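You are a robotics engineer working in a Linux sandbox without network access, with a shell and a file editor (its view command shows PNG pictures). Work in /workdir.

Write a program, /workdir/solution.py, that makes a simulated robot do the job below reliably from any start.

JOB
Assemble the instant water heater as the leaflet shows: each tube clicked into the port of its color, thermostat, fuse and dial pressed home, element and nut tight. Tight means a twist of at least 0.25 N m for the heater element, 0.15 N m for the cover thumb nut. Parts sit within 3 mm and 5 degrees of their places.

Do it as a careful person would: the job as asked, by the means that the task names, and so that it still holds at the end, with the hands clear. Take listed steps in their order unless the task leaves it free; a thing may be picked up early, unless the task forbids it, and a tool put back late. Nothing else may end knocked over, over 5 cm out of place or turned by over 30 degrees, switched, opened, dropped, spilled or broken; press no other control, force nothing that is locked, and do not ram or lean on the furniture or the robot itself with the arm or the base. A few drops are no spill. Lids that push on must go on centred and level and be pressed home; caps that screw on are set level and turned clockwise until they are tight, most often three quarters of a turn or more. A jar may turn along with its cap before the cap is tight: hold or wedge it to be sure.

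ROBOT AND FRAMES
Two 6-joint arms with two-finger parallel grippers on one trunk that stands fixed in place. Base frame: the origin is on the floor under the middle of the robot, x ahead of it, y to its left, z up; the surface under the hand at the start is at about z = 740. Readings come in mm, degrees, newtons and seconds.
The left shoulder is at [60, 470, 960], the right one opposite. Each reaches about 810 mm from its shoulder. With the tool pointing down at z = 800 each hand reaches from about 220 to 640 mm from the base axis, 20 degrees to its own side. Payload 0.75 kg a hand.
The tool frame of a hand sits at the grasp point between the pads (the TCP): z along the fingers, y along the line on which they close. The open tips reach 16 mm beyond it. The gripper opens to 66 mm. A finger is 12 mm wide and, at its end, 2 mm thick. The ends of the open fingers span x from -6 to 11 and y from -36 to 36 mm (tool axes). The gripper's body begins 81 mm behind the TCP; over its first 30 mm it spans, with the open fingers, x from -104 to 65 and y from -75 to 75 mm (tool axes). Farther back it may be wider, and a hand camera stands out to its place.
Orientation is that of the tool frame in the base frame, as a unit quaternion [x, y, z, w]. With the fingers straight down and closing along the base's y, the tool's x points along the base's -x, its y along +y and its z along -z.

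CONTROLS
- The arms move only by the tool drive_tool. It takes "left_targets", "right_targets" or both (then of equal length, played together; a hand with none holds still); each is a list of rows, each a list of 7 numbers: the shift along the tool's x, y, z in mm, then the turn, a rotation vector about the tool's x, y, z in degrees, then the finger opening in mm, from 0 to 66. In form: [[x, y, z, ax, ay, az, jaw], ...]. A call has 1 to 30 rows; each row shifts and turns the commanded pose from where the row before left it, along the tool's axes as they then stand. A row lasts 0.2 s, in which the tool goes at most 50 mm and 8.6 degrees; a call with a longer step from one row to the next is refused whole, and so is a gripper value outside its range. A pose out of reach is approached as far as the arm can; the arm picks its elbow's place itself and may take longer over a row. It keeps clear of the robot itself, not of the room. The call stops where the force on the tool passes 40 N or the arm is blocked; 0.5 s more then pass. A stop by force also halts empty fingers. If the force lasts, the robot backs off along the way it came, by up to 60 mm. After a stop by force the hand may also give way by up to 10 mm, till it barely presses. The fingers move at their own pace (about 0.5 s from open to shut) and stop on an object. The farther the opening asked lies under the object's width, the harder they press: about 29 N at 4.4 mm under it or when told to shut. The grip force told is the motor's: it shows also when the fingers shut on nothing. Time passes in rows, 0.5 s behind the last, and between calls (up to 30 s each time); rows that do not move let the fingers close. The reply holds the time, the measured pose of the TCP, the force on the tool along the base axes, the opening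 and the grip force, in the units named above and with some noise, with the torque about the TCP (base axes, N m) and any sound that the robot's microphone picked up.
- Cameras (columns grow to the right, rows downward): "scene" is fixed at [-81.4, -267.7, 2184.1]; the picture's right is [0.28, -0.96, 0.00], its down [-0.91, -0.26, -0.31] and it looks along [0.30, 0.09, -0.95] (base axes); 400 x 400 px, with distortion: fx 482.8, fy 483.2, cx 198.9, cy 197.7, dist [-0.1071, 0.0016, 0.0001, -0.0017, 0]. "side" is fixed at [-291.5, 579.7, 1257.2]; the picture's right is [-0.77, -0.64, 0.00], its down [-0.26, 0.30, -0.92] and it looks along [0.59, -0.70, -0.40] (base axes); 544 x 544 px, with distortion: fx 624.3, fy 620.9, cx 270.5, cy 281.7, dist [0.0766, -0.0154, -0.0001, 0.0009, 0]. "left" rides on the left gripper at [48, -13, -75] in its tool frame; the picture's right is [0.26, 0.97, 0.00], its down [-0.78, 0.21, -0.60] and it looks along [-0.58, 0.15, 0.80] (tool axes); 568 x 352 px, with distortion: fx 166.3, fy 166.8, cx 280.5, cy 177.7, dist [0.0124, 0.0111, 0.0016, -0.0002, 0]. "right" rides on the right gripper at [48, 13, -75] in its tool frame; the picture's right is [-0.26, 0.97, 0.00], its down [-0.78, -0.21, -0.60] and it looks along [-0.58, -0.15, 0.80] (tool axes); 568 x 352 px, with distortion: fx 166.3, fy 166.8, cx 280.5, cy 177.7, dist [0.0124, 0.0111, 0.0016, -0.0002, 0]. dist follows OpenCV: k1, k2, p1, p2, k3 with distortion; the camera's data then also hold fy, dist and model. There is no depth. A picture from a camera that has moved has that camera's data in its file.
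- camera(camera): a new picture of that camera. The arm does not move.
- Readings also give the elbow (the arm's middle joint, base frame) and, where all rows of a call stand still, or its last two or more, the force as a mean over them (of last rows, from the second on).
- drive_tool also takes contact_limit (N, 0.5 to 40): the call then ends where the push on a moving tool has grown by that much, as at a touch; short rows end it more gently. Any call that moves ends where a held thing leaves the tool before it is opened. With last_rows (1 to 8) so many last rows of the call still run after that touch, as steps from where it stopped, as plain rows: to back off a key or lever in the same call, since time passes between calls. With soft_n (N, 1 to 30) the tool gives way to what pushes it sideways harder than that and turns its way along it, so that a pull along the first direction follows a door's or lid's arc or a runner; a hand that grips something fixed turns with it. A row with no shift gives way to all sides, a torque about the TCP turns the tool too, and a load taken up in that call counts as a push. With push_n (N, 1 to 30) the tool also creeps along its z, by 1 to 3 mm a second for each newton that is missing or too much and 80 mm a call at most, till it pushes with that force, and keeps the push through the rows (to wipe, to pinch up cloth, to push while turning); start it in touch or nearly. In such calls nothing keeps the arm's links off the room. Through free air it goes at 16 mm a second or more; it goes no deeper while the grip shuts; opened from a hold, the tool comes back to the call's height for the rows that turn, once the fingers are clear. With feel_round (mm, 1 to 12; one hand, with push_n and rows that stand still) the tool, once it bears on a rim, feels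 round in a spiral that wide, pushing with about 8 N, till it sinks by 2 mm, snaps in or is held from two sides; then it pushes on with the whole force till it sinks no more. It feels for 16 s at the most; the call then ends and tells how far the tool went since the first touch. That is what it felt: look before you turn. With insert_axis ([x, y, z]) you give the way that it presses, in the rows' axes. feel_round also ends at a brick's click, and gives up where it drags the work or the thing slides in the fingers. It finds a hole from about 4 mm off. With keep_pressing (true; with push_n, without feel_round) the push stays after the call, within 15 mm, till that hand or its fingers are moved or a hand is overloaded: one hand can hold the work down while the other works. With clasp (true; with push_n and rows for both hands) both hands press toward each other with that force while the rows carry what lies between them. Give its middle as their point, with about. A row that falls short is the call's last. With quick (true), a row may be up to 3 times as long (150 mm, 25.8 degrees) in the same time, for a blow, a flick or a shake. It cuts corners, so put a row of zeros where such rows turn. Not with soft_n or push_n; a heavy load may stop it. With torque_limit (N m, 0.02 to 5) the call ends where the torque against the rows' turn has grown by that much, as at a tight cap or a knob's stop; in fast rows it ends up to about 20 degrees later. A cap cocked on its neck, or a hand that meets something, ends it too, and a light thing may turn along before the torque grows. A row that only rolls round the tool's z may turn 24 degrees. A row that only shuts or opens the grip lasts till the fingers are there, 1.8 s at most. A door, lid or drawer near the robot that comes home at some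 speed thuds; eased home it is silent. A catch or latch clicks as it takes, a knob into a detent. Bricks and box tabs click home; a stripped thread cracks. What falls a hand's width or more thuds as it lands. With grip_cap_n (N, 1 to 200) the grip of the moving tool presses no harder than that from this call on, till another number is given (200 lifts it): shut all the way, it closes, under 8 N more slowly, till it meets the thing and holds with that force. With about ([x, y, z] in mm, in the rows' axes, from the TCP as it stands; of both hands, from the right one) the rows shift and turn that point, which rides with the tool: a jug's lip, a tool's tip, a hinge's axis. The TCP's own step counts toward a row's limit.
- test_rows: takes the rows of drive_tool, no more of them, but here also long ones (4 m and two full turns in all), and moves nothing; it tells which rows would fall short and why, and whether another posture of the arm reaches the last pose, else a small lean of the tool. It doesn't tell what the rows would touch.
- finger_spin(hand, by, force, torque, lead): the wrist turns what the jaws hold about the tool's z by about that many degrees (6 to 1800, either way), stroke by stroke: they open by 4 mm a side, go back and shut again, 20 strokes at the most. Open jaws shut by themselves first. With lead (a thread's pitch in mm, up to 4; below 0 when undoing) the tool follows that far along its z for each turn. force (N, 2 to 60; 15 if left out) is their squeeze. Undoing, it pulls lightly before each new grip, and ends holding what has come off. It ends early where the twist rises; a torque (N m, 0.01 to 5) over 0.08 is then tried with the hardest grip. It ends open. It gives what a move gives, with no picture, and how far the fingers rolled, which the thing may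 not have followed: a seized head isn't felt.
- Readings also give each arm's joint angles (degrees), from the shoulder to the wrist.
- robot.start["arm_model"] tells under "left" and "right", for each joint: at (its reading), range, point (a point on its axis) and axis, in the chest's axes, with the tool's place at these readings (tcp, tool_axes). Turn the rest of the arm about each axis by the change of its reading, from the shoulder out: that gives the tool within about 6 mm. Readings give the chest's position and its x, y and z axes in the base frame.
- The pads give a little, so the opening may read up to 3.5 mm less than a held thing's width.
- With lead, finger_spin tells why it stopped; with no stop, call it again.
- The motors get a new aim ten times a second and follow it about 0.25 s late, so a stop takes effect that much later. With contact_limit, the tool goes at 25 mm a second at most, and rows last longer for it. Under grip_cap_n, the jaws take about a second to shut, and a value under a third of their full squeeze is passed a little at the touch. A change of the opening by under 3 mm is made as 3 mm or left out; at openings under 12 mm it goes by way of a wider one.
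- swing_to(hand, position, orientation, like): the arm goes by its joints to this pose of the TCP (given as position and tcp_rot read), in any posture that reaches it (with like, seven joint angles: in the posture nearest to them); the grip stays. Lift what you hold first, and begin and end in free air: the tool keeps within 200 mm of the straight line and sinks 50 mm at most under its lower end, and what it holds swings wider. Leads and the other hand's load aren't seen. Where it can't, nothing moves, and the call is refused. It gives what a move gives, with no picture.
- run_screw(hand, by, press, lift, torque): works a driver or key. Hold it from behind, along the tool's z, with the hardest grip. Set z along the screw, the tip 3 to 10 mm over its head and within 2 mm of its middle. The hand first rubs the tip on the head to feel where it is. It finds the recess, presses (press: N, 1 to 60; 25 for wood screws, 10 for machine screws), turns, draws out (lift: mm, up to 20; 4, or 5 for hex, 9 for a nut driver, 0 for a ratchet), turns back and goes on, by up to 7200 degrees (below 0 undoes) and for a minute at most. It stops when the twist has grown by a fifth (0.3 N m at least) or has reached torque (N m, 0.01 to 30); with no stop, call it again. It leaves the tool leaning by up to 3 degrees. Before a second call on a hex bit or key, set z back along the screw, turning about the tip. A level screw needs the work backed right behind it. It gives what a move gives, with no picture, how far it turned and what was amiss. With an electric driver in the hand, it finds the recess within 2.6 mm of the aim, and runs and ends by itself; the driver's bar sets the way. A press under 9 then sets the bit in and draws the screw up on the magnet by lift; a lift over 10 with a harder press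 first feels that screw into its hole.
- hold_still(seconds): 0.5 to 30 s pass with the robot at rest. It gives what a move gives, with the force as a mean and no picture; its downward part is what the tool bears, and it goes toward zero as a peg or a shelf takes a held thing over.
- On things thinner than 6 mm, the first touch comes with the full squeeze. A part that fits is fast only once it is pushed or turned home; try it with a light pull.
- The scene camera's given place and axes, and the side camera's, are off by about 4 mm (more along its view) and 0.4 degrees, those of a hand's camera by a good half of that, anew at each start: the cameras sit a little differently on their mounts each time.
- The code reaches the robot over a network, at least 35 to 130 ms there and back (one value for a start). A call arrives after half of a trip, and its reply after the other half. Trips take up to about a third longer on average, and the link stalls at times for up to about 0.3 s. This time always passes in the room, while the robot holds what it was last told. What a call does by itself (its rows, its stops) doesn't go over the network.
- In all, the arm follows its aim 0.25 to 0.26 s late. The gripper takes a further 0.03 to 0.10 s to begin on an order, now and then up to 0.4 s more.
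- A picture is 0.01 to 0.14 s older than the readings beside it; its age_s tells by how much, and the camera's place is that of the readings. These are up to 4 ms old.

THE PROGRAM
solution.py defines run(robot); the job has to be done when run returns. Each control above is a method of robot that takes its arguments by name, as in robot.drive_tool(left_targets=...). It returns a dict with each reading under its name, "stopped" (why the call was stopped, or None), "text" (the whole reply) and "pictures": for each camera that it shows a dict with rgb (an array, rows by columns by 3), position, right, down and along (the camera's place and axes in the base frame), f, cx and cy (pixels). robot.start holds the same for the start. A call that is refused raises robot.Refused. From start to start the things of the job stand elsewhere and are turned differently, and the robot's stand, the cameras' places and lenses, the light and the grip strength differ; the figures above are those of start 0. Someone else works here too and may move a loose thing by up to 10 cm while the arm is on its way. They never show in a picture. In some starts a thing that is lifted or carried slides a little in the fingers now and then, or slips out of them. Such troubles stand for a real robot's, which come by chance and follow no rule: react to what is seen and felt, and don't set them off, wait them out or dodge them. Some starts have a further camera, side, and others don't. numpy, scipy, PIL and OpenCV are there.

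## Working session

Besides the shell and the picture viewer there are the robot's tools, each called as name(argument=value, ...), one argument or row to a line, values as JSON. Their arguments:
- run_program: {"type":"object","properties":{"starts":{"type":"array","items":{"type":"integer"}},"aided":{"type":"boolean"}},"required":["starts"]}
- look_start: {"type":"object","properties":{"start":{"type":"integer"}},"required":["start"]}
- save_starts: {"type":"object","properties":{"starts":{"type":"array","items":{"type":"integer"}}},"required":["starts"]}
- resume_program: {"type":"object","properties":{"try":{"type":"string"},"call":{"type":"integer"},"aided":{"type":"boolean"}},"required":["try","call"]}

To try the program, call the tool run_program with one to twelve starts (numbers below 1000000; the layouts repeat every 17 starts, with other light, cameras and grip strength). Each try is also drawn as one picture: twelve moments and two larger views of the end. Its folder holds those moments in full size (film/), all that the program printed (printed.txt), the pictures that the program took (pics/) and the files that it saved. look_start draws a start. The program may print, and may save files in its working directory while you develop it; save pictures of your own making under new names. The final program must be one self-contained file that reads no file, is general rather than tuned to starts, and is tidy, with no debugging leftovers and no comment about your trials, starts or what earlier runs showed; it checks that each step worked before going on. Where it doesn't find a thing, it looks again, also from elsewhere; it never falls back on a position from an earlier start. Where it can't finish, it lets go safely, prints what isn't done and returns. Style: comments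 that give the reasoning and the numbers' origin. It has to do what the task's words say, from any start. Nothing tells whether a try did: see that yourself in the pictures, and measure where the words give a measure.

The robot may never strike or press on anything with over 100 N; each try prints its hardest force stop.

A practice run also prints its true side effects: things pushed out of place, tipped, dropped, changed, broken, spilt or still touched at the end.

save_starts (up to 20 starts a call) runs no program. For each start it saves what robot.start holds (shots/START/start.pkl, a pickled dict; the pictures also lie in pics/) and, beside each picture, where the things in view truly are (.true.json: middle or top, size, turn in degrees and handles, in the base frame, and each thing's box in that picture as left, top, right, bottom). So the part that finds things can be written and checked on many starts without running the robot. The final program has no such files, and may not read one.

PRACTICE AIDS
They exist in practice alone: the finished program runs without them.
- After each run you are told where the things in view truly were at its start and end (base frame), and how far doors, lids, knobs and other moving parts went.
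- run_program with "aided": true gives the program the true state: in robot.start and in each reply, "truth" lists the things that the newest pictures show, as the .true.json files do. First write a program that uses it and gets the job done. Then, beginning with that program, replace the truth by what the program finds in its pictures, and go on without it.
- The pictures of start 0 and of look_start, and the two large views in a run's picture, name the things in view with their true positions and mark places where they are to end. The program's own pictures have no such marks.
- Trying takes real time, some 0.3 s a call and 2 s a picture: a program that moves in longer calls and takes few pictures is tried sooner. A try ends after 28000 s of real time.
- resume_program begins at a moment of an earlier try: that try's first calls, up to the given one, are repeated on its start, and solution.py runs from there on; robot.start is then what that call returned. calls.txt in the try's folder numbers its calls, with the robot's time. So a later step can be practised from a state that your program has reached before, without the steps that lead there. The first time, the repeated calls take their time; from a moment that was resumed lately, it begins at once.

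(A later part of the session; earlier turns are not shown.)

```bash
cd /workdir && cat src/c_see.py src/d_arm.py
```

```text
# ---------------------------------------------------------------- seeing

class Picture:
    """A picture with its lens, its camera's pose and the solids that stand in the view."""

    def __init__(self, data):
        self.rgb = data["rgb"].astype(np.float32)
        self.focal = np.array([data["f"], data.get("fy", data["f"])])
        self.centre = np.array([data["cx"], data["cy"]])
        self.dist = np.array(data.get("dist", np.zeros(5)), float)
        axes = np.array([data["right"], data["down"], data["along"]]).T
        self.camera = pose(Rotation.from_matrix(axes).as_matrix(), data["position"])
        self.joints = self.tool = None
        self.screens = []

    def pixels(self, points):
        """Where points (base frame) show, by OpenCV's lens model."""
        local = carry(inverse(self.camera), points)
        depth = np.maximum(local[..., 2], 1)
        x, y = np.clip(local[..., 0] / depth, -3, 3), np.clip(local[..., 1] / depth, -3, 3)
        k1, k2, p1, p2, k3 = self.dist
        r2 = x * x + y * y
        gain = 1 + r2 * (k1 + r2 * (k2 + r2 * k3))
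        bent = [x * gain + 2 * p1 * x * y + p2 * (r2 + 2 * x * x), y * gain + p1 * (r2 + 2 * y * y) + 2 * p2 * x * y]
        return np.stack(bent, -1) * self.focal + self.centre

    def shows(self, points, screens=()):
        pixels = self.pixels(points)
        inside = ((pixels > 4) & (pixels < np.array(self.rgb.shape[1::-1]) - 5)).all(1)
        inside[inside] = ~screened(points[inside], self.camera[:3, 3], [*self.screens, *screens], 1.2)
        return inside

    def edges_near(self, pixels, normals, span):
        """For each pixel, the offset along its normal to the best colour step within `span`,
        and that step's strength. Near steps are preferred to strong ones farther off."""
        offsets = np.arange(-span - 1, span + 1.01, 0.5)
        along = normals[:, ::-1] * [-1, 1]
        grid = pixels[:, None] + offsets[:, None] * normals[:, None]
        profile = 0
        for aside in (-0.7, 0, 0.7):
            spots = (grid + aside * along[:, None]).astype(np.float32)
            profile += cv2.remap(self.rgb, spots, None, cv2.INTER_CUBIC, borderMode=cv2.BORDER_REPLICATE) / 3
        steps = np.linalg.norm(profile[:, 2:] - profile[:, :-2], axis=2)
        before, middle, after = steps[:, :-2], steps[:, 1:-1], steps[:, 2:]
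        peaks = middle * (middle >= before) * (middle > after)
        best = (np.sqrt(peaks) * np.exp(-(offsets[2:-2] / span) ** 2)).argmax(1)
        at = np.arange(len(best)), best
        fine = (before[at] - after[at]) / (before[at] - 2 * middle[at] + after[at] - 1e-6) / 4
        return offsets[2:-2][best] + np.clip(fine, -0.5, 0.5), peaks[at]


class Match:
    """A measured pose: `count` edge points were in view, the share `support` lay on edges."""

    def __init__(self, place, support, count, spread):
        self.place, self.support, self.count, self.spread = place, support, count, spread


FAINTEST_EDGE = 8      # grey levels a pixel; the cameras' grain reaches about half of that


def measure(shape, guess, sigma, pictures, spans=(4, 3, 2, 1.5), screens=(), start=np.zeros(6), pivot=np.eye(4)):
    """Move the shape till its edges lie on those in the pictures.

    `sigma` is how far it may be from `guess` (mm and degrees, in the frame `pivot` on it). Each
    pass looks `span` pixels to both sides of the drawn edges and takes robust Gauss-Newton steps.
    """
    twist, before, after = np.array(start, float), guess @ pivot, inverse(pivot)
    prior = np.diag(1 / np.maximum(sigma, 1e-3) ** 2)
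    for span in spans:
        place, found, count = before @ from_twist(twist) @ after, [], 0
        for picture in pictures:
            edges = shape.outline(carry(inverse(place), picture.camera[:3, 3]))
            edges = edges[picture.shows(carry(place, edges[:, :3]), screens)]
            if len(edges):
                pixels = picture.pixels(carry(place, edges[:, :3]))
                along = picture.pixels(carry(place, edges[:, :3] + 0.1 * edges[:, 3:])) - pixels
                normals = along[:, ::-1] * [-1, 1] / (np.linalg.norm(along, axis=1)[:, None] + 1e-9)
                offset, strength = picture.edges_near(pixels, normals, span)
                keep = strength > FAINTEST_EDGE
                found.append((picture, edges[keep, :3], (pixels + offset[:, None] * normals)[keep], normals[keep]))
                count += len(edges)
        if count < 12:
            return Match(guess, 0, count, np.array(sigma, float))

        def misses(trial):
            moved = before @ from_twist(trial) @ after
            return np.concatenate([((picture.pixels(carry(moved, points)) - seen) * normals).sum(1)
                                   for picture, points, seen, normals in found])

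        miss = misses(twist)
        slopes = np.array([misses(twist + step) - miss for step in 0.01 * np.eye(6)]).T / 0.01
        for _ in range(4):
            # Neighbouring points err alike, so each counts as good to 0.7 px only.
            weight = 1 / (1 + (4 * miss / span) ** 2) / 0.7 ** 2
            information = slopes.T @ (weight[:, None] * slopes) + prior
            step = np.linalg.solve(information, slopes.T @ (weight * miss) + prior @ twist)
            twist, miss = twist - step, miss - slopes @ step
    spread = np.sqrt(np.diag(np.linalg.inv(information)))
    return Match(before @ from_twist(twist) @ after, np.sum(np.abs(miss) < 0.7) / count, count, spread)


def measure_widely(shape, guess, sigma, pictures, starts, **options):
    """The best supported of several measurements that begin at different twists."""
    matches = [measure(shape, guess, sigma, pictures, start=start, **options) for start in starts]
    return max(matches, key=lambda match: match.support * np.sqrt(match.count))


def grid(reach, step):
    """Starting twists on a level grid, the middle first."""
    marks = sorted(np.arange(-reach, reach + 0.1, step), key=abs)
    return [(x, y, 0, 0, 0, 0) for x in marks for y in marks]


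# ---------------------------------------------------------------- the arms

# The fingers as a hand's camera shows them (tool axes; y from the pad outward): the tip's
# two corners and the edges that run back from them, then the hulls of tip and root.
TIP_Z, TIP_FRONT, TIP_BACK = 16.0, 8.9, -1.3
FINGER_EDGES = [((TIP_FRONT, 0, TIP_Z), (TIP_BACK, 0, 15.8)),
                ((TIP_BACK, 0, 15.8), (-11.6, 2.8, -14.7)),
                ((TIP_FRONT, 0.6, TIP_Z), (12.3, 7.4, 0.3))]
FINGER_HULLS = [[(TIP_FRONT, 0, TIP_Z), (TIP_FRONT, 0.7, TIP_Z), (TIP_BACK, 0, TIP_Z), (TIP_BACK, 0.7, TIP_Z),
                 (19, 5, -39), (21, 25, -40), (-27, 7, -59), (-27, 32, -59)],
                [(19, 5, -39), (27, 7, -47), (32, 7, -55), (19, 29, -39), (27, 29, -47), (32, 29, -55),
                 (-27, 7, -59), (-27, 36, -59), (20, 7, -72), (20, 36, -72)]]
OPEN = 66

PINCH = np.array([2.5, 0, TIP_Z])      # where a part's axis crosses the fingertips: well within their width

# Newton metres a degree of each joint's spring, from the force readings while pressing.
STIFFNESS = np.array([1.15, 4.2, 4.0, 0.8, 0.7, 0.39])
SHOULDER, WRIST = np.array([0, 1, 0, 0, 0, 0]), np.array([0, 0, 0, 1, 1, 1])


def finger_points(points, opening, side):
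    return (np.array(points, float) + [0, opening / 2, 0]) * [1, side, 1]


def hand_points(opening):
    """Points on the fingers, the camera and the gripper's body, at most 10 mm apart."""
    fingers = np.vstack([finger_points(hull, opening, side) for hull in FINGER_HULLS for side in (1, -1)])
    between = [a + share * (b - a) for half in np.split(fingers[:16], 2) for a, b in ((half[0], half[5]), (half[2], half[7]))
               for share in np.arange(0.15, 1, 0.15)]
    body = [(x, y, z) for x in np.linspace(-104, 65, 18) for y in np.linspace(-75, 75, 16) for z in (-81, -111)]
    camera = [(x, y, -66) for x in (36, 46, 56, 65) for y in np.linspace(-30, 30, 7)]
    return np.vstack([fingers, between, body, camera])


class Arm:
    """One arm. Goals are true poses of the tool: `offsets` and `base` turn readings into them.

    The joints run from the shoulder out: waist, shoulder, elbow, forearm roll, wrist, tool roll.
    """

    def __init__(self, robot, side):
        self.robot, self.side = robot, side
        model = robot.start["arm_model"][side]
        points = np.array(model["point"])
        self.shoulder = points[1] + robot.start["chest position"]
        upper = points[3] - points[1]
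        self.lengths = [np.linalg.norm(v) for v in (upper, points[5] - points[3], model["tcp"] - points[5])]
        # The upper arm is cranked: it leans this much when the shoulder reads zero.
        outward = (points[5] - points[1])[:2] / np.linalg.norm((points[5] - points[1])[:2])
        self.crank = np.degrees(np.arctan2(upper[:2] @ outward, upper[2])) - model["at"][1]
        self.limits = np.delete(model["range"], 2, 0)
        self.offsets, self.base = np.zeros(6), np.zeros(3)
        self.lead, self.jaw, self.heard = np.zeros(6), OPEN, ""
        self.note(robot.start)
        self.aim = self.joints.copy()
        self.mount = self.read_mount = inverse(self.forward(self.joints)) @ Picture(robot.start["pictures"][side]).camera

    # ---- kinematics

    def forward(self, joints):
        waist = about_z(joints[0])
        forearm = waist @ about_y(joints[1] + joints[2])
        axes = forearm @ about_z(joints[3]) @ about_y(joints[4]) @ about_z(joints[5])
        links = np.array([(waist @ about_y(joints[1] + self.crank))[:, 2], forearm[:, 2], axes[:, 2]])
        return pose(axes, self.shoulder + self.lengths @ links)

    def backward(self, tool):
        """The joints (elbow up, wrist bent down) for a pose; the arm straightens toward one too far."""
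        upper, fore, hand = self.lengths
        wrist = tool[:3, 3] - hand * tool[:3, 2] - self.shoulder
        reach = min(np.linalg.norm(wrist), upper + fore)
        bend = np.arccos(np.clip((reach ** 2 - upper ** 2 - fore ** 2) / (2 * upper * fore), -1, 1))
        rise = np.arctan2(np.hypot(*wrist[:2]), wrist[2]) - np.arctan2(fore * np.sin(bend), upper + fore * np.cos(bend))
        rest = (about_z(heading(wrist)) @ about_y(np.degrees(rise + bend))).T @ tool[:3, :3]
        return np.array([heading(wrist), np.degrees(rise) - self.crank, np.degrees(bend) + self.crank,
                         heading(rest[:, 2]), np.degrees(np.arccos(np.clip(rest[2, 2], -1, 1))),
                         heading(rest[2] * [-1, 1, 0])])

    def true_pose(self, joints):
        return shifted(self.forward(joints + self.offsets), *self.base)

    def joints_for(self, tool):
        return self.backward(shifted(tool, *-self.base)) - self.offsets

    def reaches(self, tool, bend=16):
        """Whether the pose leaves the joints room, and the elbow `bend` short of straight."""
        joints = self.joints_for(tool)
        room = np.minimum(joints - self.limits[:, 0], self.limits[:, 1] - joints)
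        return room.min() > 5 and joints[2] - self.crank > bend and joints[4] > 10

    def jacobian(self, joints, point=(0, 0, 0)):
        """How a point of the tool moves (mm) for a degree of each joint."""
        here = carry(self.true_pose(joints), point)
        return np.array([carry(self.true_pose(joints + step), point) - here for step in 0.01 * np.eye(6)]).T / 0.01

    @property
    def tool(self):
        return self.true_pose(self.joints)

    # ---- moving

    def note(self, reply):
        self.reply = reply
        axes = Rotation.from_quat(reply[self.side + "_tcp_rot"]).as_matrix()
        self.joints = self.backward(pose(axes, reply[self.side + "_position"]))
        self.opening = reply[self.side + "_grip_width"]
        self.heard += reply["text"]

    def slack(self, joints):
        """How far an aim leads its joint at rest, and half the band in which friction holds the
        joint still. Both are from moves to and fro; the shoulder's grow with the weight it bears."""
        tool = self.forward(joints)
        reach = np.hypot(*(carry(tool, (0, 0, -self.lengths[2])) - self.shoulder)[:2])
        return (self.lead - SHOULDER * 0.004 * (reach - 240),
                np.array([0.33, max(0.3, 0.0021 * (reach - 110)), 0.42, 0.16, 0.16, 0.25]))

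    def send(self, aims, **options):
        """Play one row to each of these joint aims."""
        poses = [self.forward(joints) for joints in [self.aim, *aims]]
        rows = [[*to_twist(inverse(a) @ b).tolist(), float(self.jaw)] for a, b in zip(poses, poses[1:])]
        for first in range(0, len(rows), 30):
            self.note(self.robot.drive_tool(**{self.side + "_targets": rows[first:first + 30]}, **options))
            if self.reply["stopped"] or "out of reach" in self.reply["text"]:
                self.aim = self.joints.copy()
                raise Stopped(self.reply["stopped"] or "a pose was out of reach")
        self.aim = np.array(aims[-1])

    def take_over(self):
        """Rows count from the commanded pose, so set that to one that is known."""
        tool = shifted(self.forward(self.joints), z=5)
        self.note(self.robot.swing_to(hand=self.side, position=tool[:3, 3].tolist(),
                                      orientation=Rotation.from_matrix(tool[:3, :3]).as_quat().tolist(),
                                      like=self.reply[self.side + "_joint angles"]))
        self.aim = self.backward(tool)

    def follow(self, path, pace, then=()):
        """Run along closely spaced joint angles at up to `pace` mm a row, easing in and out.

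        Each aim leads its joint by the friction band, so that all joints start together.
        """
        path = np.array(path)
        steps = np.array([to_twist(inverse(self.forward(a)) @ self.forward(b)) for a, b in zip(path, path[1:])])
        # A row may turn 8.6 degrees; the eased profile peaks at 1.5 times its mean.
        rows = np.r_[0, np.cumsum(np.maximum(np.linalg.norm(steps[:, :3], axis=1) / pace,
                                             np.linalg.norm(steps[:, 3:], axis=1) / 6.5) + 1e-6)]
        shares = np.linspace(0, 1, int(1.5 * rows[-1]) + 4)
        timed = np.array([np.interp(rows[-1] * shares ** 2 * (3 - 2 * shares), rows, column) for column in path.T]).T
        going = np.clip(np.diff(timed, axis=0) / np.diff(shares ** 2 * (3 - 2 * shares))[:, None] / 0.4, -1, 1)
        aims = [joints + lead + way * band for joints, way in zip(timed[1:], going) for lead, band in [self.slack(joints)]]
        self.send(aims + list(then))

    def line(self, start, goal):
        """Joint angles that take the TCP straight from the joints `start` to the pose `goal`."""
        begin = self.true_pose(start)
        turn = Rotation.from_matrix(begin[:3, :3].T @ goal[:3, :3]).as_rotvec()
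        return [self.joints_for(pose(begin[:3, :3] @ cv2.Rodrigues(share * turn)[0], begin[:3, 3] + share * (goal - begin)[:3, 3]))
                for share in np.linspace(0, 1, 12)]

    def slide(self, z, pace=8):
        """Straight up or down."""
        self.follow(self.line(self.joints, shifted(self.tool, z=z)), pace)

    def raised(self, joints, height):
        """The joints with the shoulder alone turned so that the tool stands that much higher."""
        return joints + SHOULDER * height / self.jacobian(joints)[2, 1]

    def over(self, joints, points, level):
        """The joints with the shoulder raised, if need be, till the tool's points clear `level`."""
        for _ in range(3):
            joints = self.raised(joints, max(0, level - carry(self.true_pose(joints), points)[:, 2].min()))
        return joints

    def travel(self, goal, points, level, settle=False):
        """Up by the shoulder till the tool's points clear `level`, across, and down to the joints `goal`."""
        start, end = self.over(self.joints, points, level), self.over(goal, points, level)
        across = [self.over(joints, points, level) for joints in np.linspace(start, end, 16)]
        for leg in (np.linspace(self.joints, start, 4), across):
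            if np.abs(leg[0] - leg[-1]).max() > 0.5:
                self.follow(leg, 35)
        if settle:
            self.settle(goal)
        elif np.abs(end - goal).max() > 0.5:
            self.follow(np.linspace(self.joints, goal, 4), 25)

    def shake(self, goal, chosen, rows):
        """Aims that swing ever less about `goal`, which leaves the chosen joints in the middle of
        their friction bands. Shoulder and elbow swing against each other to keep the tool's height."""
        lead, band = self.slack(goal)
        middle = np.where(chosen, goal, self.joints) + lead
        swing = chosen * band * [1, 1, -1.4, 1.3, -1.3, 1]
        return [middle + swing * size * (-1) ** row for row, size in enumerate(np.linspace(2.4, 0.7, rows))] + [middle]

    def settle(self, goal):
        """Go to nearby joint angles and shake the friction out; this also tells the springs' sag."""
        self.follow(np.linspace(self.joints, goal, 4), 25, then=self.shake(goal, np.ones(6), 16))
        self.lead = self.lead + goal - self.joints

    def nudge(self, goal):
        """The same with the wrist's light joints alone, which hardly moves the tool up or down."""
        self.send(self.shake(goal, WRIST, 8))
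        self.lead = self.lead + 0.7 * WRIST * (goal - self.joints)

    def dip(self, shoulder, pace=3):
        """Turn the shoulder alone to this angle; friction keeps the other joints where they are."""
        lead, band = self.slack(self.joints)
        way = shoulder - self.joints[1]
        shares = np.linspace(0, 1, int(abs(way * self.jacobian(self.joints)[2, 1]) / pace) + 4)[1:]
        start = np.where(SHOULDER, self.joints + lead + np.sign(way) * band, self.aim)
        self.send([start + SHOULDER * way * share * (2 - share) for share in shares])

    def pushing(self, joints, force, point):
        """The aim with which the springs press a point of the tool straight down with `force`."""
        lead, band = self.slack(joints)
        torques = -force * np.degrees(self.jacobian(joints, point)[2]) / 1000
        return joints + lead + torques / STIFFNESS + band * np.clip(torques / STIFFNESS / band, -1, 1)

    def ease(self, aim, rows=6):
        self.send(np.linspace(self.aim, aim, rows + 1)[1:])

    def relax(self):
        """Take all load off the springs."""
        self.ease(self.joints + self.slack(self.joints)[0], 4)

    def grip(self, opening, **options):
        self.jaw = min(opening, OPEN)
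        self.send([self.aim] * 2, **options)

    # ---- looking

    def look(self):
        picture = Picture(self.robot.camera(camera=self.side)["pictures"][self.side])
        # The camera's pose is given with more digits than the tool's.
        self.joints = picture.joints = self.backward(picture.camera @ inverse(self.read_mount))
        picture.opening = self.opening
        return self.corrected(picture)

    def corrected(self, picture):
        picture.tool = self.true_pose(picture.joints)
        picture.camera = picture.tool @ self.mount
        hulls = [solid(finger_points(hull, picture.opening, side)) for hull in FINGER_HULLS for side in (1, -1)]
        picture.screens = placed(hulls, picture.tool)
        return picture

    def find_fingers(self, picture):
        """Set the camera's place on the hand by where the open fingertips show."""
        tips = Shape()
        tips.edges = np.vstack([segment(*finger_points(edge, picture.opening, side), spacing=1)
                                for edge in FINGER_EDGES for side in (1, -1)])
        picture.screens = []
        starts = [(x, y, 0, 0, 0, 0) for x in (-4, 0, 4) for y in (-3, 0, 3)]
        match = measure_widely(tips, picture.tool, (4, 4, 4, 0, 0, 0), [picture], starts, spans=(6, 4, 3, 2, 1.5))
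        if match.support > 0.7:
            self.mount = inverse(match.place) @ picture.camera
        self.corrected(picture)
        return match.support > 0.7

    def calibrate(self, sightings, landmark, known):
        """Fit joint offsets and the camera's seat so that all (picture, pose seen) of one
        upright thing agree. Returns that thing's pose, which stays as it is if `known`."""
        seen = [(picture.joints, inverse(picture.camera) @ place) for picture, place in sightings]
        mount = self.mount

        def adopt(values):
            self.offsets, self.base, self.mount = values[:6], values[6:9], mount @ from_twist(values[9:15])
            return landmark @ upright(values[15:18], values[18])

        # What is likely beforehand: the wrist is off by degrees, the strong joints by less;
        # the fingertips fix the camera's place to 0.3 mm and the task gives its turn.
        likely = np.r_[0.7, 0.7, 0.7, 3, 3, 4, [3] * 3, [0.3] * 3, [0.3] * 3, [0.01 if known else 30] * 4]

        def errors(values):
            thing = adopt(values)
            twists = [to_twist(inverse(thing) @ self.true_pose(joints) @ self.mount @ place) for joints, place in seen]
            return np.r_[np.ravel(np.array(twists) / ([0.6] * 3 + [0.2] * 3)), values / likely]

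        result = least_squares(errors, np.r_[self.offsets, self.base, np.zeros(10)], loss="soft_l1", f_scale=2)
        return adopt(result.x)
```

```bash
cd /workdir && cat src/f_hands.py dev/dbg.py dev/exp.py dev/lg.py dev/vw.py dev/sheet.py dev/fake.py dev/mk.sh; ls runs runs/010_start12
```

```text
# ---------------------------------------------------------------- handling parts

ON_TABLE = (8, 8, 3, 0, 0, 8)              # how far a standing part may be from where it was seen
IN_HAND = (1.5, 0.5, 1.5, 1, 2.5, 1.5)     # ... and a held one: it slides along the pads and swivels between them
FINGER_ROOM = 18                           # the fingers open this much wider than a part to take it
HOVER = 16                                 # shaking the joints swings the tool by up to 9 mm in height


def holding(kind, origin, yaw, lean):
    """The tool's pose when it grips a part that stands at `origin`. A leaning fingertip's front
    corner dips, so the grip is that much higher."""
    axes = tool_axes(yaw, lean)
    height = kind.grip + (TIP_FRONT - PINCH[0]) * np.sin(np.radians(lean)) * 0.7
    return pose(axes, origin + [0, 0, height] - axes @ PINCH)


def yaw_of(tool):
    """The yaw that tool_axes would be given for this pose."""
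    return heading(tool[:3, 1]) - 90


class Handler:
    """Takes parts up and sets them down; knows where the case and the parts stand."""

    def __init__(self, robot):
        self.robot = robot
        self.left, self.right = Arm(robot, "left"), Arm(robot, "right")
        self.parts, self.case = all_parts(), None
        self.part = self.hold = None       # the held part, and its pose in the tool's frame

    def named(self, name):
        return next(part for part in self.parts if part.name == name)

    def solids(self, but=None):
        return [planes for part in self.parts if part is not but and part.place is not None and part is not self.part
                for planes in placed(part.kind.shape.solids, part.place)]

    def obstacles(self, but=None):
        stand = box(600, 1400, 0, STAND_TOP, STAND_FRONT - 300)
        return [stand, *placed(CASE_BULK, self.case), *self.solids(but)]

    # ---- planning

    def cost(self, arm, part, origin, yaw, lean, stroke, obstacles):
        """How awkward it is to hold the part there and move it `stroke` straight up."""
        tool = holding(part.kind, origin, yaw, lean)
        if not (arm.reaches(tool) and arm.reaches(shifted(tool, z=stroke))):
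            return np.inf
        joints = arm.joints_for(tool)
        room = clearance(carry(tool, hand_points(part.kind.width + FINGER_ROOM)[8:]), obstacles)
        return 3 * max(0, 12 - room) + abs(joints[5]) / 45 + abs(joints[3]) / 8 + max(0, 22 - joints[4])

    def plan(self, arm, part, target, entry):
        """Choose (cost, lean, yaw at the pick, yaw at the target); the least lean that does it wins."""
        kind, obstacles = part.kind, self.obstacles(part)
        anyway = np.arange(-165, 166, 15)
        facing = heading(part.place[:3, 0])
        picks = heading(part.place[:3, 3] - arm.shoulder) + anyway if kind.turns is None else facing + np.array(kind.turns)
        best = (np.inf,)
        for lean in range(0, 40, 3):
            if lean / 2 >= best[0]:
                break

            def put(yaw):
                return self.cost(arm, part, target[:3, 3], yaw, lean, entry, obstacles), yaw

            free = None if kind.symmetry else min(map(put, heading(target[:3, 3] - arm.shoulder) + anyway))
            for yaw in picks:
                there = free or min(put(yaw - facing + heading(target[:3, 0]) + turn) for turn in range(0, 360, kind.symmetry))
                if there[0] < np.inf:
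                    here = self.cost(arm, part, part.place[:3, 3], yaw, lean, kind.draw, obstacles)
                    best = min(best, (lean / 2 + here + there[0], lean, yaw, there[1]))
        return best

    # ---- getting there

    def travel(self, arm, joints, settle=False):
        """Go high enough for the hand and what it holds to pass over everything."""
        points = hand_points(OPEN)[:36]
        if self.part:
            points = np.r_[points, carry(self.hold, np.r_[self.part.kind.shape.corners, [[0, 0, 0]]])]
        tops = [carry(part.place, part.kind.shape.corners)[:, 2].max() for part in self.parts
                if part.place is not None and part is not self.part]
        arm.travel(joints, points, max(PLATE + 58, *tops) + 20, settle)

    def park(self, arm):
        side = np.sign(arm.shoulder[1])
        self.travel(arm, arm.joints_for(pose(tool_axes(-15 * side), arm.shoulder + [290, -80 * side, 40])))

    def off_line(self, arm, goal, point):
        """If the shoulder alone took a point of the tool to its height at `goal`: the joints
        there, and how far off it would be in x, y and yaw."""
        joints, wanted = arm.joints, carry(goal, point)
        for _ in range(2):
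            rate = arm.jacobian(joints, point)[2, 1]
            joints = joints + SHOULDER * (wanted - carry(arm.true_pose(joints), point))[2] / rate
        tool = arm.true_pose(joints)
        return joints, np.r_[(wanted - carry(tool, point))[:2], wrapped(yaw_of(goal) - yaw_of(tool))]

    def line_up(self, arm, goal, point, within):
        """Bend the wrist till the point lies on the shoulder's arc through its goal."""
        for _ in range(5):
            joints, miss = self.off_line(arm, goal, point)
            if np.hypot(*miss[:2]) < within and abs(miss[2]) < 0.6:
                break
            turning = [wrapped(yaw_of(arm.true_pose(joints + step)) - yaw_of(arm.true_pose(joints))) for step in np.eye(6)[3:]]
            step = np.linalg.solve(np.vstack([arm.jacobian(joints, point)[:2, 3:], turning]), miss)
            arm.nudge(arm.joints + np.r_[0, 0, 0, np.clip(step, -3, 3)])

    def hover(self, arm, goal, point):
        """Come to rest above the goal, so that the shoulder alone can go the rest of the way."""
        for _ in range(3):
            height = (carry(arm.tool, point) - carry(goal, point))[2]
            miss = self.off_line(arm, goal, point)[1]
            if np.hypot(*miss[:2]) < 2.5 and abs(miss[2]) < 3 and HOVER - 9 < height < HOVER + 12:
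                break
            arm.settle(arm.raised(arm.joints_for(goal), HOVER))

    def lower(self, arm, goal, point, gap, within):
        """Let the shoulder bring the point to `gap` above its goal, give or take `within`."""
        for _ in range(5):
            height = (carry(arm.tool, point) - carry(goal, point))[2]
            if abs(height - gap) < within:
                return
            shoulder = arm.raised(self.off_line(arm, goal, point)[0], gap)[1]
            if height < gap + 2:
                arm.dip(arm.raised(arm.joints, 5)[1])
            arm.dip(shoulder)
            arm.lead = arm.lead + 0.5 * SHOULDER * (shoulder - arm.joints)

    # ---- looking

    def see_standing(self, arm, part, reach):
        """Measure a part that stands in view, near where it was seen."""
        picture = arm.look()
        match = measure_widely(part.kind.shape, part.place, ON_TABLE, [picture], grid(reach, 4), screens=self.solids(part))
        if match.support < 0.55:
            raise Trouble(f"the {part.name} is not where it was seen")
        part.place = match.place

    def see_held(self, arm, picture):
        """Measure how the part lies in the fingers."""
        pivot = inverse(self.hold) @ pose(origin=PINCH)
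        match = measure(self.part.kind.shape, picture.tool @ self.hold, IN_HAND, [picture], spans=(3, 2, 1.5), pivot=pivot)
        if match.support > 0.5:
            self.hold = inverse(picture.tool) @ match.place
        return match.support > 0.5

    def see_case(self, picture):
        """Measure the case anew: near the hand the picture is truer than the arm's model."""
        held = placed(self.part.kind.shape.solids, picture.tool @ self.hold) if self.part else []
        match = measure(CASE, self.case, (1.5, 1.5, 1, 0.3, 0.3, 0.5), [picture], screens=held + self.solids())
        if match.support < 0.55:
            raise Trouble("the case is not where it was seen")
        self.move_case(match.place)

    def move_case(self, place):
        for part in self.parts:
            if part.fitted:
                part.place = place @ inverse(self.case) @ part.place
        self.case = place

    # ---- taking and leaving

    def pick(self, arm, part, yaw, lean):
        kind = part.kind
        turn = yaw - heading(part.place[:3, 0])

        def grasp():
            return holding(kind, part.place[:3, 3], yaw if kind.turns is None else heading(part.place[:3, 0]) + turn, lean)

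        # The fingers come down beside the part only once it has been seen from just above.
        arm.jaw = min(OPEN, kind.width + FINGER_ROOM)
        top = kind.shape.corners[:, 2].max() - kind.grip
        self.travel(arm, arm.raised(arm.joints_for(grasp()), top + 22))
        self.see_standing(arm, part, 8)
        self.hover(arm, shifted(grasp(), z=max(0, top - 12)), PINCH)
        self.see_standing(arm, part, 0)
        self.line_up(arm, grasp(), PINCH, 0.7)
        self.lower(arm, grasp(), PINCH, 0, 1.1)
        self.line_up(arm, grasp(), PINCH, 0.7)
        arm.grip(0)
        if not kind.width - 4.5 < arm.opening < kind.width + 1.5:
            raise Trouble(f"the fingers shut to {arm.opening:.0f} mm on the {part.name}")
        self.part, self.hold = part, inverse(arm.tool) @ part.place
        self.hold[1, 3] -= carry(self.hold, (0, 0, kind.grip))[1]
        arm.slide(kind.draw + 4)

    def held_goal(self, origin, yaw):
        """The tool's pose that stands the held part upright at `origin`, with the tool at that yaw."""
        tool = inverse(self.hold)
        return upright(origin, yaw - yaw_of(tool)) @ tool

    def foot(self, arm):
        return (arm.tool @ self.hold)[:3, 3]

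    def let_go(self, arm):
        part = self.part
        arm.relax()
        part.place = arm.tool @ self.hold
        self.part = None
        arm.grip(part.kind.width + 10)
        arm.slide(part.kind.shape.corners[:, 2].max() - part.kind.grip + 6)


import pickle, time, traceback
np.set_printoptions(suppress=True, linewidth=200, precision=2)
LOG = []
def truth(reply, name):
    return [t for t in reply.get("truth", []) if t["name"] == name]
def tpose(t, z=None):
    return upright([t["centre"][0], t["centre"][1], t["foot_top_z"][0] if z is None else z], t["yaw"])
def keep(tag, pic, **k):
    pic.rgb8 = pic.rgb.astype("uint8"); d = dict(pic.__dict__); del d["rgb"]
    LOG.append((tag, d, k))
def dump():
    pickle.dump(LOG, open("log.pkl", "wb"))
def state(tag,arm,**k):
    r=arm.reply;s=arm.side
    LOG.append((tag,None,dict(k,side=s,aim=arm.aim.copy(),q=arm.joints.copy(),lead=arm.lead.copy(),F=np.array(r.get(s+'_mean force',r[s+'_force'])),M=np.array(r[s+'_wrist_torque']),tool=arm.tool,open=arm.opening,text=extra(r),t=r['t'],stopped=r['stopped'])))
def extra(r):
    return ' | '.join(l for l in r['text'].split('\n') if not l.startswith(('t:','left_','right_','chest','left joints','right joints','stops so')))[:300]
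def _wrap(cls,name):
    f=getattr(cls,name)
    def g(self,*a,**k):
        q0=self.joints.copy()
        try: return f(self,*a,**k)
        finally: state(name,self,q0=q0,goal=a[0] if name in('settle','nudge','dip') else (a[0][-1] if name=='follow' else None))
    setattr(cls,name,g)
for _n in('follow','settle','nudge','dip','ease','grip'): _wrap(Arm,_n)
_note=Arm.note
def note(self,reply):
    _note(self,reply)
    if extra(reply) and reply['t']>0: print('   !',round(reply['t']),extra(reply))
Arm.note=note
def survey(arm, case, views, known):
    S=[]
    for k,(yaw,lean,out,side,z) in enumerate(views):
        head=heading(case[:3,3]-arm.shoulder)
        p=case[:3,3]+about_z(head)@[out,side,z]
        goal=pose(tool_axes(head+yaw,lean),p)
        while not arm.reaches(goal,24): goal=shifted(goal,*(about_z(head)@[-5,0,0]))
        arm.travel(arm.joints_for(goal),np.array([PINCH]),960)
        pic=arm.look()
        if k==0: arm.find_fingers(pic)
        if k==0: m=measure_widely(CASE,case,(20,20,10,5,5,8),[pic],grid(24,12),spans=(10,8,6,4,3,2,1.5))
        else: m=measure_widely(CASE,case,(10,10,5,3,3,3),[pic],grid(6,6),spans=(6,4,3,2,1.5))
        if m.support>.5:
            S.append((pic,m.place))
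            case=arm.calibrate(S,case,known)
    print('offsets',arm.offsets,arm.base,to_twist(inverse(arm.read_mount)@arm.mount),case[:3,3],'%.1f'%heading(case[:3,0]))
    return case
RV=[(0,0,10,0,130),(70,0,0,20,110),(-70,0,0,-20,110),(0,30,40,0,110),(0,0,-100,0,100)]
LV=[(0,20,0,0,140),(0,35,20,0,120),(50,15,-20,20,120),(-50,15,-20,-20,120),(0,0,-150,0,100)]
def run(robot):
    try: main(robot)
    except Exception:
        print(traceback.format_exc()[-700:])
    dump()
TN={'gasket':'heater gasket','fuse':'thermal fuse','thermostat':'thermostat','element':'heater element','thumb nut':'cover thumb nut','dial':'thermostat dial','white tube':'white vent tube','blue tube':'blue inlet tube','red tube':'red outlet tube','cover':'wiring cover'}
def tilt(P): return Rotation.from_matrix(P[:3,:3]@about_z(-heading(P[:3,0]))).as_rotvec(degrees=True)[:2]
def setup(robot,left=True):
    H=Handler(robot);L,R=H.left,H.right
    L.take_over();R.take_over()
    T=dict(truth=robot.start['truth']);case0=H.case=tpose(truth(T,'instant heater case')[0],882)
    L.travel(L.joints_for(pose(tool_axes(-15),(350,390,1000))),np.array([PINCH]),980)
    T['truth']=robot.camera(camera='scene')['truth']+T['truth']
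    H.case=survey(R,H.case,RV,False)
    R.travel(R.joints_for(pose(tool_axes(15),(350,-390,1000))),np.array([PINCH]),980)
    if left: survey(L,H.case,LV,True)
    T['truth']=robot.camera(camera='scene')['truth']+T['truth']
    W=H.case@inverse(case0);W[2,3]=0
    cs=truth(T,'port collet')[:3]
    for p in H.parts:
        t=truth(T,TN[p.name])[0] if p.name in TN else cs.pop()
        p.place=W@tpose(t)
        if p.name=='cover': p.place=p.place@upright((6,0,0))
    H.park(L)
    return H
def rel(H,arm,part):
    P=inverse(H.case)@arm.tool@H.hold;return P[:3,3]-part.seat[:3,3],tilt(P)
def snap(H,arm,tag):
    pic=arm.look();ok=H.see_held(arm,pic) if H.part else None
    try: H.see_case(pic)
    except Trouble: print('nocase')
    keep(tag,pic,case=H.case,name=H.part.name if H.part else None,place=pic.tool@H.hold if H.part else None);return ok
def approach(H,arm,part,yaw):
    goal=lambda:H.held_goal(carry(H.case@part.seat,(0,0,part.entry-.5)),yaw)
    point=lambda:H.hold[:3,3]
    H.travel(arm,arm.raised(arm.joints_for(goal()),HOVER),True)
    print(' held',snap(H,arm,'hover'),to_twist(H.hold),rel(H,arm,part))
    H.hover(arm,goal(),point())
    H.line_up(arm,goal(),point(),.5);H.lower(arm,goal(),point(),4,1.8)
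    snap(H,arm,'near');print(' near',H.off_line(arm,goal(),point())[1],rel(H,arm,part))
    H.line_up(arm,goal(),point(),.25);print(' lined',H.off_line(arm,goal(),point())[1])
    arm.dip(arm.raised(H.off_line(arm,goal(),point())[0],-5)[1]);print(' dipped',rel(H,arm,part))
def press(H,arm,part,forces):
    for f in forces:
        d=rel(H,arm,part)[0][2]
        q=arm.joints_for(shifted(arm.tool,z=-np.clip(d,0,6)))
        arm.ease(arm.pushing(q,f,H.hold[:3,3]));print(' push',f,rel(H,arm,part),arm.reply[arm.side+'_force'])
    snap(H,arm,'home');print(' seen',rel(H,arm,part))
def main(robot):
    H=setup(robot,False);R=H.right
    for nm in('collet for the blue port','collet for the white port','collet for the red port','white tube','red tube'):
      try:
        part=H.named(nm);c,lean,y0,y1=H.plan(R,part,H.case@part.seat,part.entry);print(nm,round(c,1),lean,round(y0),round(y1))
        H.pick(R,part,y0,lean);approach(H,R,part,y1);press(H,R,part,(3,8,14,20,26) if 'collet' in nm else (2,2,4,4,8,8,14,20,26))
        H.let_go(R);part.fitted=True;snap(H,R,'after')
      except Trouble as e:
        print('TROUBLE',e);H.part=None;R.grip(50);R.slide(30)
    H.park(R)
import pickle,sys,numpy as np,cv2
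sys.path.insert(0,'/workdir/dev')
from core import *
from sheet import *
np.set_printoptions(suppress=True,linewidth=200,precision=2)
def load(run):
    out=[]
    for tag,d,k in pickle.load(open(f'/workdir/runs/{run}/log.pkl','rb')):
        if d is None: out.append((tag,None,k)); continue
        p=Picture.__new__(Picture);p.__dict__.update(d);p.rgb=p.rgb8.astype(np.float32);out.append((tag,p,k))
    return out
def zoom(p,point,half,sc,tag='',marks=(),gain=1.):
    """crop round a 3d point; marks: list of (points3d,colour)"""
    c=p.pixels(np.array(point,float)) if len(point)==3 else np.array(point,float)
    M=np.array([[sc,0,half*sc-c[0]*sc],[0,sc,half*sc-c[1]*sc]],float)
    im=cv2.warpAffine(np.clip(p.rgb*gain,0,255).astype('uint8'),M,(int(2*half*sc),)*2,flags=cv2.INTER_CUBIC)
    for P,col in marks:
        if len(P)==0: continue
        for u in p.pixels(P)@M[:,:2].T+M[:,2]:
            if np.all(abs(u)<1e4): cv2.circle(im,tuple((u*16).astype(int).tolist()),12,col,-1,cv2.LINE_AA,4)
    cv2.putText(im,tag,(4,16),0,0.5,(255,0,255),2);return im
def drawn(p,shape,place,screens=()):
    e=shape.outline(carry(inverse(place),p.camera[:3,3]));P=carry(place,e[:,:3]);return P[p.shows(P,screens)]
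def plan(p,place,z,x0,x1,y0,y1,k=6):
    X,Y=np.meshgrid(np.arange(x0*k,x1*k)/k,np.arange(y1*k,y0*k,-1)/k)
    u=p.pixels(carry(place,np.stack([X,Y,0*X+z],-1))).astype(np.float32)
    return np.clip(cv2.remap(p.rgb,u,None,cv2.INTER_CUBIC),0,255).astype('uint8')
from fake import *
KN={p.name:p.kind for p in all_parts()}
def view(run,sel=None,half=90,sc=2.1,cols=4,out='/workdir/v/a.png',marks=True):
    ims=[]
    for i,(tag,p,k) in enumerate(load(run)):
        if p is None or (sel and not sel(i,tag,k)): continue
        mk=[];scr=[]
        if k.get('place') is not None and k.get('name'):
            sh=KN[k['name']].shape;mk.append((drawn(p,sh,k['place']),(0,255,0)));scr=placed(sh.solids,k['place'])
        if k.get('case') is not None: mk.append((drawn(p,CASE,k['case'],scr),(255,0,255)))
        ims.append(zoom(p,carry(p.tool,[0,0,22]),half,sc,f"{i} {tag} {k.get('name')}"[:34],mk if marks else (),1.2))
    sheet(ims,cols,out)
if __name__=='__main__': view(sys.argv[1])
import sys,pickle,cv2,numpy as np,glob
def sheet(ims,cols,out='/workdir/v/a.png'):
    h=max(i.shape[0] for i in ims);w=max(i.shape[1] for i in ims)
    ims=[np.pad(i,((0,h-i.shape[0]),(0,w-i.shape[1]),(0,0))) for i in ims]
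    while len(ims)%cols: ims.append(np.zeros_like(ims[0]))
    g=np.vstack([np.hstack(ims[r*cols:(r+1)*cols]) for r in range(len(ims)//cols)])
    cv2.imwrite(out,g[...,::-1])
def crop(im,x,y,w,h,s,tag='',gain=1.):
    a=cv2.resize(np.clip(im[y:y+h,x:x+w]*gain,0,255).astype('uint8'),None,fx=s,fy=s,interpolation=cv2.INTER_CUBIC)
    cv2.putText(a,tag,(4,16),0,0.55,(255,0,255),2); return a
def plot(series,title='',w=270,h=220,line=False):
    im=np.full((h,w,3),255,'uint8');X=np.concatenate([np.ravel(s[0]) for s in series]);Y=np.concatenate([np.ravel(s[1]) for s in series])
    x0,x1,y0,y1=X.min(),X.max()+1e-9,Y.min(),Y.max()+1e-9
    for x,y,c in series:
        P=np.c_[35+(np.array(x)-x0)/(x1-x0)*(w-42),h-18-(np.array(y)-y0)/(y1-y0)*(h-36)].astype(int)
        for p in P: cv2.circle(im,tuple(p.tolist()),2,c,-1)
        if line: cv2.polylines(im,[P.reshape(-1,1,2).astype(np.int32)],False,c)
    for t,p in(('%.2f'%y1,(0,22)),('%.2f'%y0,(0,h-18)),('%.1f'%x0,(30,h-4)),('%.1f'%x1,(w-40,h-4)),(title,(60,11))): cv2.putText(im,t,p,0,.38,(0,0,0))
    return im
from lg import *
class FakeRobot:
    def __init__(s,n): s.start=pickle.load(open(f'/workdir/shots/{n}/start.pkl','rb'))
def fullJ(A,q):
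    T=A.forward(q);J=[]
    for e in np.eye(6):
        T2=A.forward(q+.01*e);J.append(np.r_[(T2[:3,3]-T[:3,3])/1000,Rotation.from_matrix(T2[:3,:3]@T[:3,:3].T).as_rotvec()]/np.radians(.01))
    return np.array(J).T
#!/bin/bash
cd /workdir
if [ "$1" = final ]; then cat src/[a-z]_*.py > solution.py; else cat src/[a-z]_*.py dev/dbg.py dev/${1:-exp}.py > solution.py; fi
python3 -m py_compile solution.py && cat src/[a-z]_*.py > dev/core.py
runs:
002_start0
003_start0
004_start0
005_start0
006_start0
006_start11
006_start5
007_start12
008_start12
009_start12
009_start5
010_start12

runs/010_start12:
calls.txt
film
film.png
log.pkl
pics
printed.txt
solution.py
```

View /workdir/start0/pics/000_scene.png

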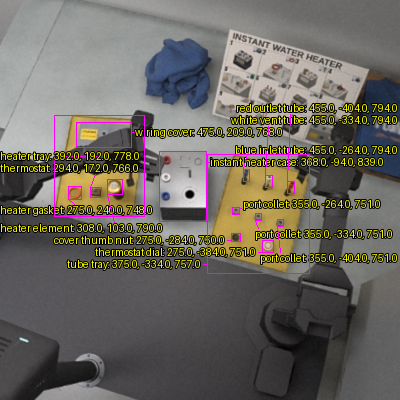

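View /workdir/start0/pics/000_side.png

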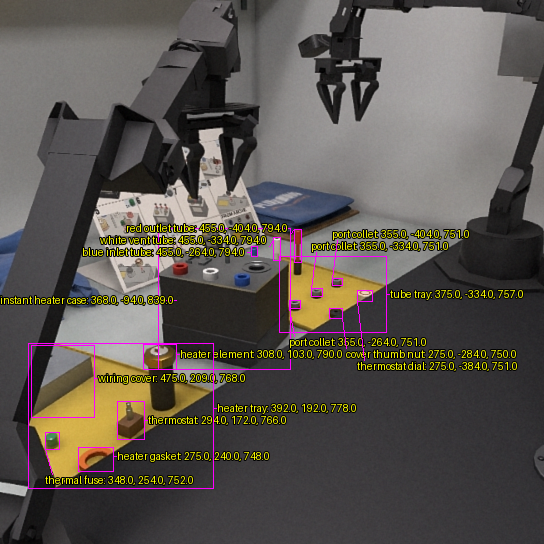

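```bash
cd /workdir && cat dev/lay.py && python3 dev/lay.py 2>&1 | head -70; cat runs/010_start12/printed.txt | head -90
```

```text
import json,numpy as np
def layout(s):
    T={}
    for c in ['scene','left','right','side']:
        try: j=json.load(open(f'/workdir/shots/{s}/pics/000_{c}.true.json'))
        except: continue
        for t in j['things']: T[t['name']]=t
    return T
if __name__=='__main__':
  F=dict(hole=(-47,-19.4),stud=(6,-20),th=(52,-5),fuse=(52,-43),b=(-55,48),r=(55,48))
  for s in range(17):
    T=layout(s);c=T['instant heater case'];a=np.radians(c['yaw']);R=np.array([[np.cos(a),-np.sin(a)],[np.sin(a),np.cos(a)]])
    d=lambda p,y:int(np.hypot(p[0]-60,p[1]-y))
    P={k:R@v+c['centre'][:2] for k,v in F.items()}
    print(s,'L',[d(P[k],470) for k in('hole','stud','th','fuse')],'R',[d(P[k],-470) for k in F],'Lparts',[d(T[k]['centre'],470) for k in('heater gasket','heater element','thermostat','thermal fuse','wiring cover')],'Relem',d(T['heater element']['centre'],-470),'Rparts',[d(T[k]['centre'],-470) for k in('thermostat dial','cover thumb nut','blue inlet tube')])
0 L [653, 663, 660, 697] R [436, 480, 527, 508, 473, 558] Lparts [314, 442, 378, 360, 490] Relem 624 Rparts [231, 284, 445]
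1 L [571, 624, 671, 669] R [528, 502, 498, 462, 591, 547] Lparts [305, 413, 357, 365, 498] Relem 647 Rparts [222, 283, 438]
2 L [694, 701, 695, 732] R [454, 503, 551, 539, 476, 574] Lparts [403, 514, 458, 459, 592] Relem 631 Rparts [268, 296, 471]
3 L [635, 654, 687, 653] R [607, 555, 514, 505, 631, 527] Lparts [328, 426, 375, 392, 526] Relem 654 Rparts [275, 318, 486]
4 L [604, 657, 704, 702] R [550, 531, 533, 496, 615, 584] Lparts [340, 451, 394, 398, 531] Relem 665 Rparts [282, 322, 491]
5 L [625, 678, 725, 723] R [558, 543, 550, 512, 624, 602] Lparts [345, 429, 384, 414, 534] Relem 680 Rparts [267, 317, 480]
6 L [763, 710, 663, 669] R [515, 528, 529, 565, 448, 482] Lparts [409, 506, 457, 472, 608] Relem 618 Rparts [257, 269, 449]
7 L [612, 654, 684, 705] R [551, 572, 607, 574, 612, 655] Lparts [323, 423, 372, 387, 521] Relem 673 Rparts [283, 306, 483]
8 L [608, 592, 597, 559] R [556, 515, 471, 497, 525, 434] Lparts [318, 426, 371, 377, 511] Relem 644 Rparts [236, 307, 452]
9 L [681, 726, 759, 778] R [470, 486, 517, 483, 534, 567] Lparts [395, 504, 449, 453, 587] Relem 621 Rparts [258, 274, 453]
10 L [651, 680, 721, 691] R [529, 479, 442, 428, 561, 463] Lparts [371, 492, 431, 420, 552] Relem 589 Rparts [279, 302, 478]
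11 L [766, 720, 672, 692] R [492, 522, 539, 569, 431, 503] Lparts [365, 465, 413, 426, 561] Relem 621 Rparts [262, 294, 467]
12 L [623, 656, 697, 669] R [505, 453, 414, 403, 533, 432] Lparts [377, 484, 429, 436, 569] Relem 624 Rparts [271, 290, 468]
13 L [575, 618, 665, 645] R [524, 477, 445, 425, 564, 474] Lparts [360, 474, 416, 414, 547] Relem 638 Rparts [290, 325, 497]
14 L [640, 676, 719, 694] R [539, 491, 460, 440, 578, 488] Lparts [340, 452, 395, 398, 543] Relem 617 Rparts [272, 283, 462]
15 L [751, 706, 677, 655] R [565, 540, 507, 542, 513, 457] Lparts [364, 471, 417, 423, 557] Relem 599 Rparts [265, 278, 457]
16 L [590, 640, 688, 678] R [512, 475, 459, 429, 567, 502] Lparts [340, 451, 395, 397, 532] Relem 621 Rparts [270, 282, 461]
offsets [ 0.   -0.28 -0.25  2.85 -0.26 -0.34] [ 0.    0.01 -0.01] [-0.63 -1.38 -4.17 -0.33  0.14  0.22] [ 364.48 -115.37  880.35] -113.6
collet for the blue port 19.7 0 -72 61
 held True [  2.17  -0.08  24.78 -20.77 177.87   0.64] (array([-0.18, -1.75, 24.93]), array([1.16, 2.2 ]))
 near [ 0.83  0.42 -0.06] (array([ 0.07, -0.37, 11.11]), array([0.46, 2.76]))
 lined [ 0.07 -0.16  0.05]
 dipped (array([0.48, 0.05, 1.15]), array([0.25, 2.05]))
 push 3 (array([0.51, 0.02, 1.06]), array([0.18, 1.96])) [1.5, 3.8, 5.8]
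 push 8 (array([0.52, 0.24, 0.96]), array([0.18, 1.96])) [-5.8, -5.8, 13.5]
 push 14 (array([0.46, 0.34, 0.85]), array([0.29, 2.31])) [-3.6, -4.0, 19.8]
 push 20 (array([ 0.1 ,  0.42, -1.24]), array([0.29, 2.31])) [0.0, 0.6, 24.9]
 push 26 (array([ 0.09,  0.43, -2.24]), array([0.3 , 2.31])) [-3.5, -3.0, 30.3]
 seen (array([ 0.21,  0.09, -0.04]), array([0.48, 3.21]))
collet for the white port 20.3 0 104 74
TROUBLE the fingers shut to 0 mm on the collet for the white port
collet for the red port 20.2 0 -95 71
TROUBLE the fingers shut to 0 mm on the collet for the red port
white tube 0.7 0 12 44
 held True [   2.51   -0.44   95.54 -134.8   117.93   -0.85] (array([ 0.19,  0.5 , 36.82]), array([0.2 , 1.46]))
 near [ 0.91  1.12 -0.01] (array([ 1.1 , -0.26, 22.08]), array([-0.6 ,  0.12]))
 lined [-0.38 -0.48 -0.13]
 dipped (array([ 0.35,  0.13, 13.53]), array([-0.96, -0.65]))
 push 2 (array([-0.38,  0.57,  9.12]), array([-0.88, -0.57])) [1.5, 2.2, 3.1]
 push 2 (array([-1.47,  0.88,  6.32]), array([-0.88, -0.41])) [-0.7, 0.2, 3.0]
 push 4 (array([-0.93,  0.63, -0.37]), array([-0.96, -0.65])) [-4.4, -4.4, 3.9]
 push 4 (array([-0.88,  0.44, -0.35]), array([-1.04, -0.73])) [-5.9, -5.6, 2.8]
   ! 299 heard: snap
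 push 8 (array([-1.  ,  0.82, -1.45]), array([-1.04, -0.89])) [0.5, 0.7, 13.4]
 push 8 (array([-1.  ,  0.82, -1.45]), array([-1.04, -0.89])) [-2.7, -1.6, 14.4]
 push 14 (array([-1.03,  1.02, -1.55]), array([-1.04, -1.06])) [2.4, 3.2, 23.3]
 push 20 (array([-0.83,  1.21, -1.55]), array([-1.04, -1.22])) [-9.3, -7.5, 21.8]
 push 26 (array([-0.07,  1.12, -4.74]), array([-1.12, -1.62])) [-3.8, -3.1, 27.6]
 seen (array([ 0.34, -0.25, -3.03]), array([-1.72, -2.11]))
red tube 0.7 0 3 41
 held True [   1.37   -0.18   91.45 -125.35  128.06   -1.49] (array([ 3.13, -0.08, 33.66]), array([1.29, 2.02]))
 near [-0.4  -0.76  0.05] (array([-1.38,  0.31, 23.9 ]), array([-0.11,  0.45]))
 lined [-0.97 -1.04 -0.11]
 dipped (array([-1.86, -0.34, 15.74]), array([-0.78, -0.34]))
 push 2 (array([-3.6 ,  0.29, 10.65]), array([-0.77, -0.18])) [3.2, 2.2, 2.8]
 push 2 (array([-6.01,  1.22,  8.36]), array([-0.68,  0.22])) [0.8, 0.7, 3.8]
 push 4 (array([-6.38,  1.79,  2.56]), array([-0.67,  0.22])) [1.5, 1.1, 8.1]
 push 4 (array([-6.97,  2.26,  2.45]), array([-0.59,  0.3 ])) [3.1, 2.3, 10.4]
 push 8 (array([-8.12,  3.16,  2.35]), array([-0.41,  0.78])) [-0.1, 1.3, 17.0]
 push 8 (array([-8.26,  3.22,  2.25]), array([-0.41,  0.78])) [0.9, 1.2, 15.5]
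 push 14 (array([-9.99,  4.11,  2.27]), array([-0.32,  1.19])) [0.1, 1.1, 21.1]
 push 20 (array([-11.46,   4.85,   1.68]), array([-0.15,  1.5 ])) [-4.2, -3.6, 22.2]
 push 26 (array([-12.54,   5.83,  -0.21]), array([-0.05,  1.75])) [1.9, 3.2, 28.5]
 seen (array([-9.29,  4.88,  2.03]), array([-0.11, -0.23]))
```

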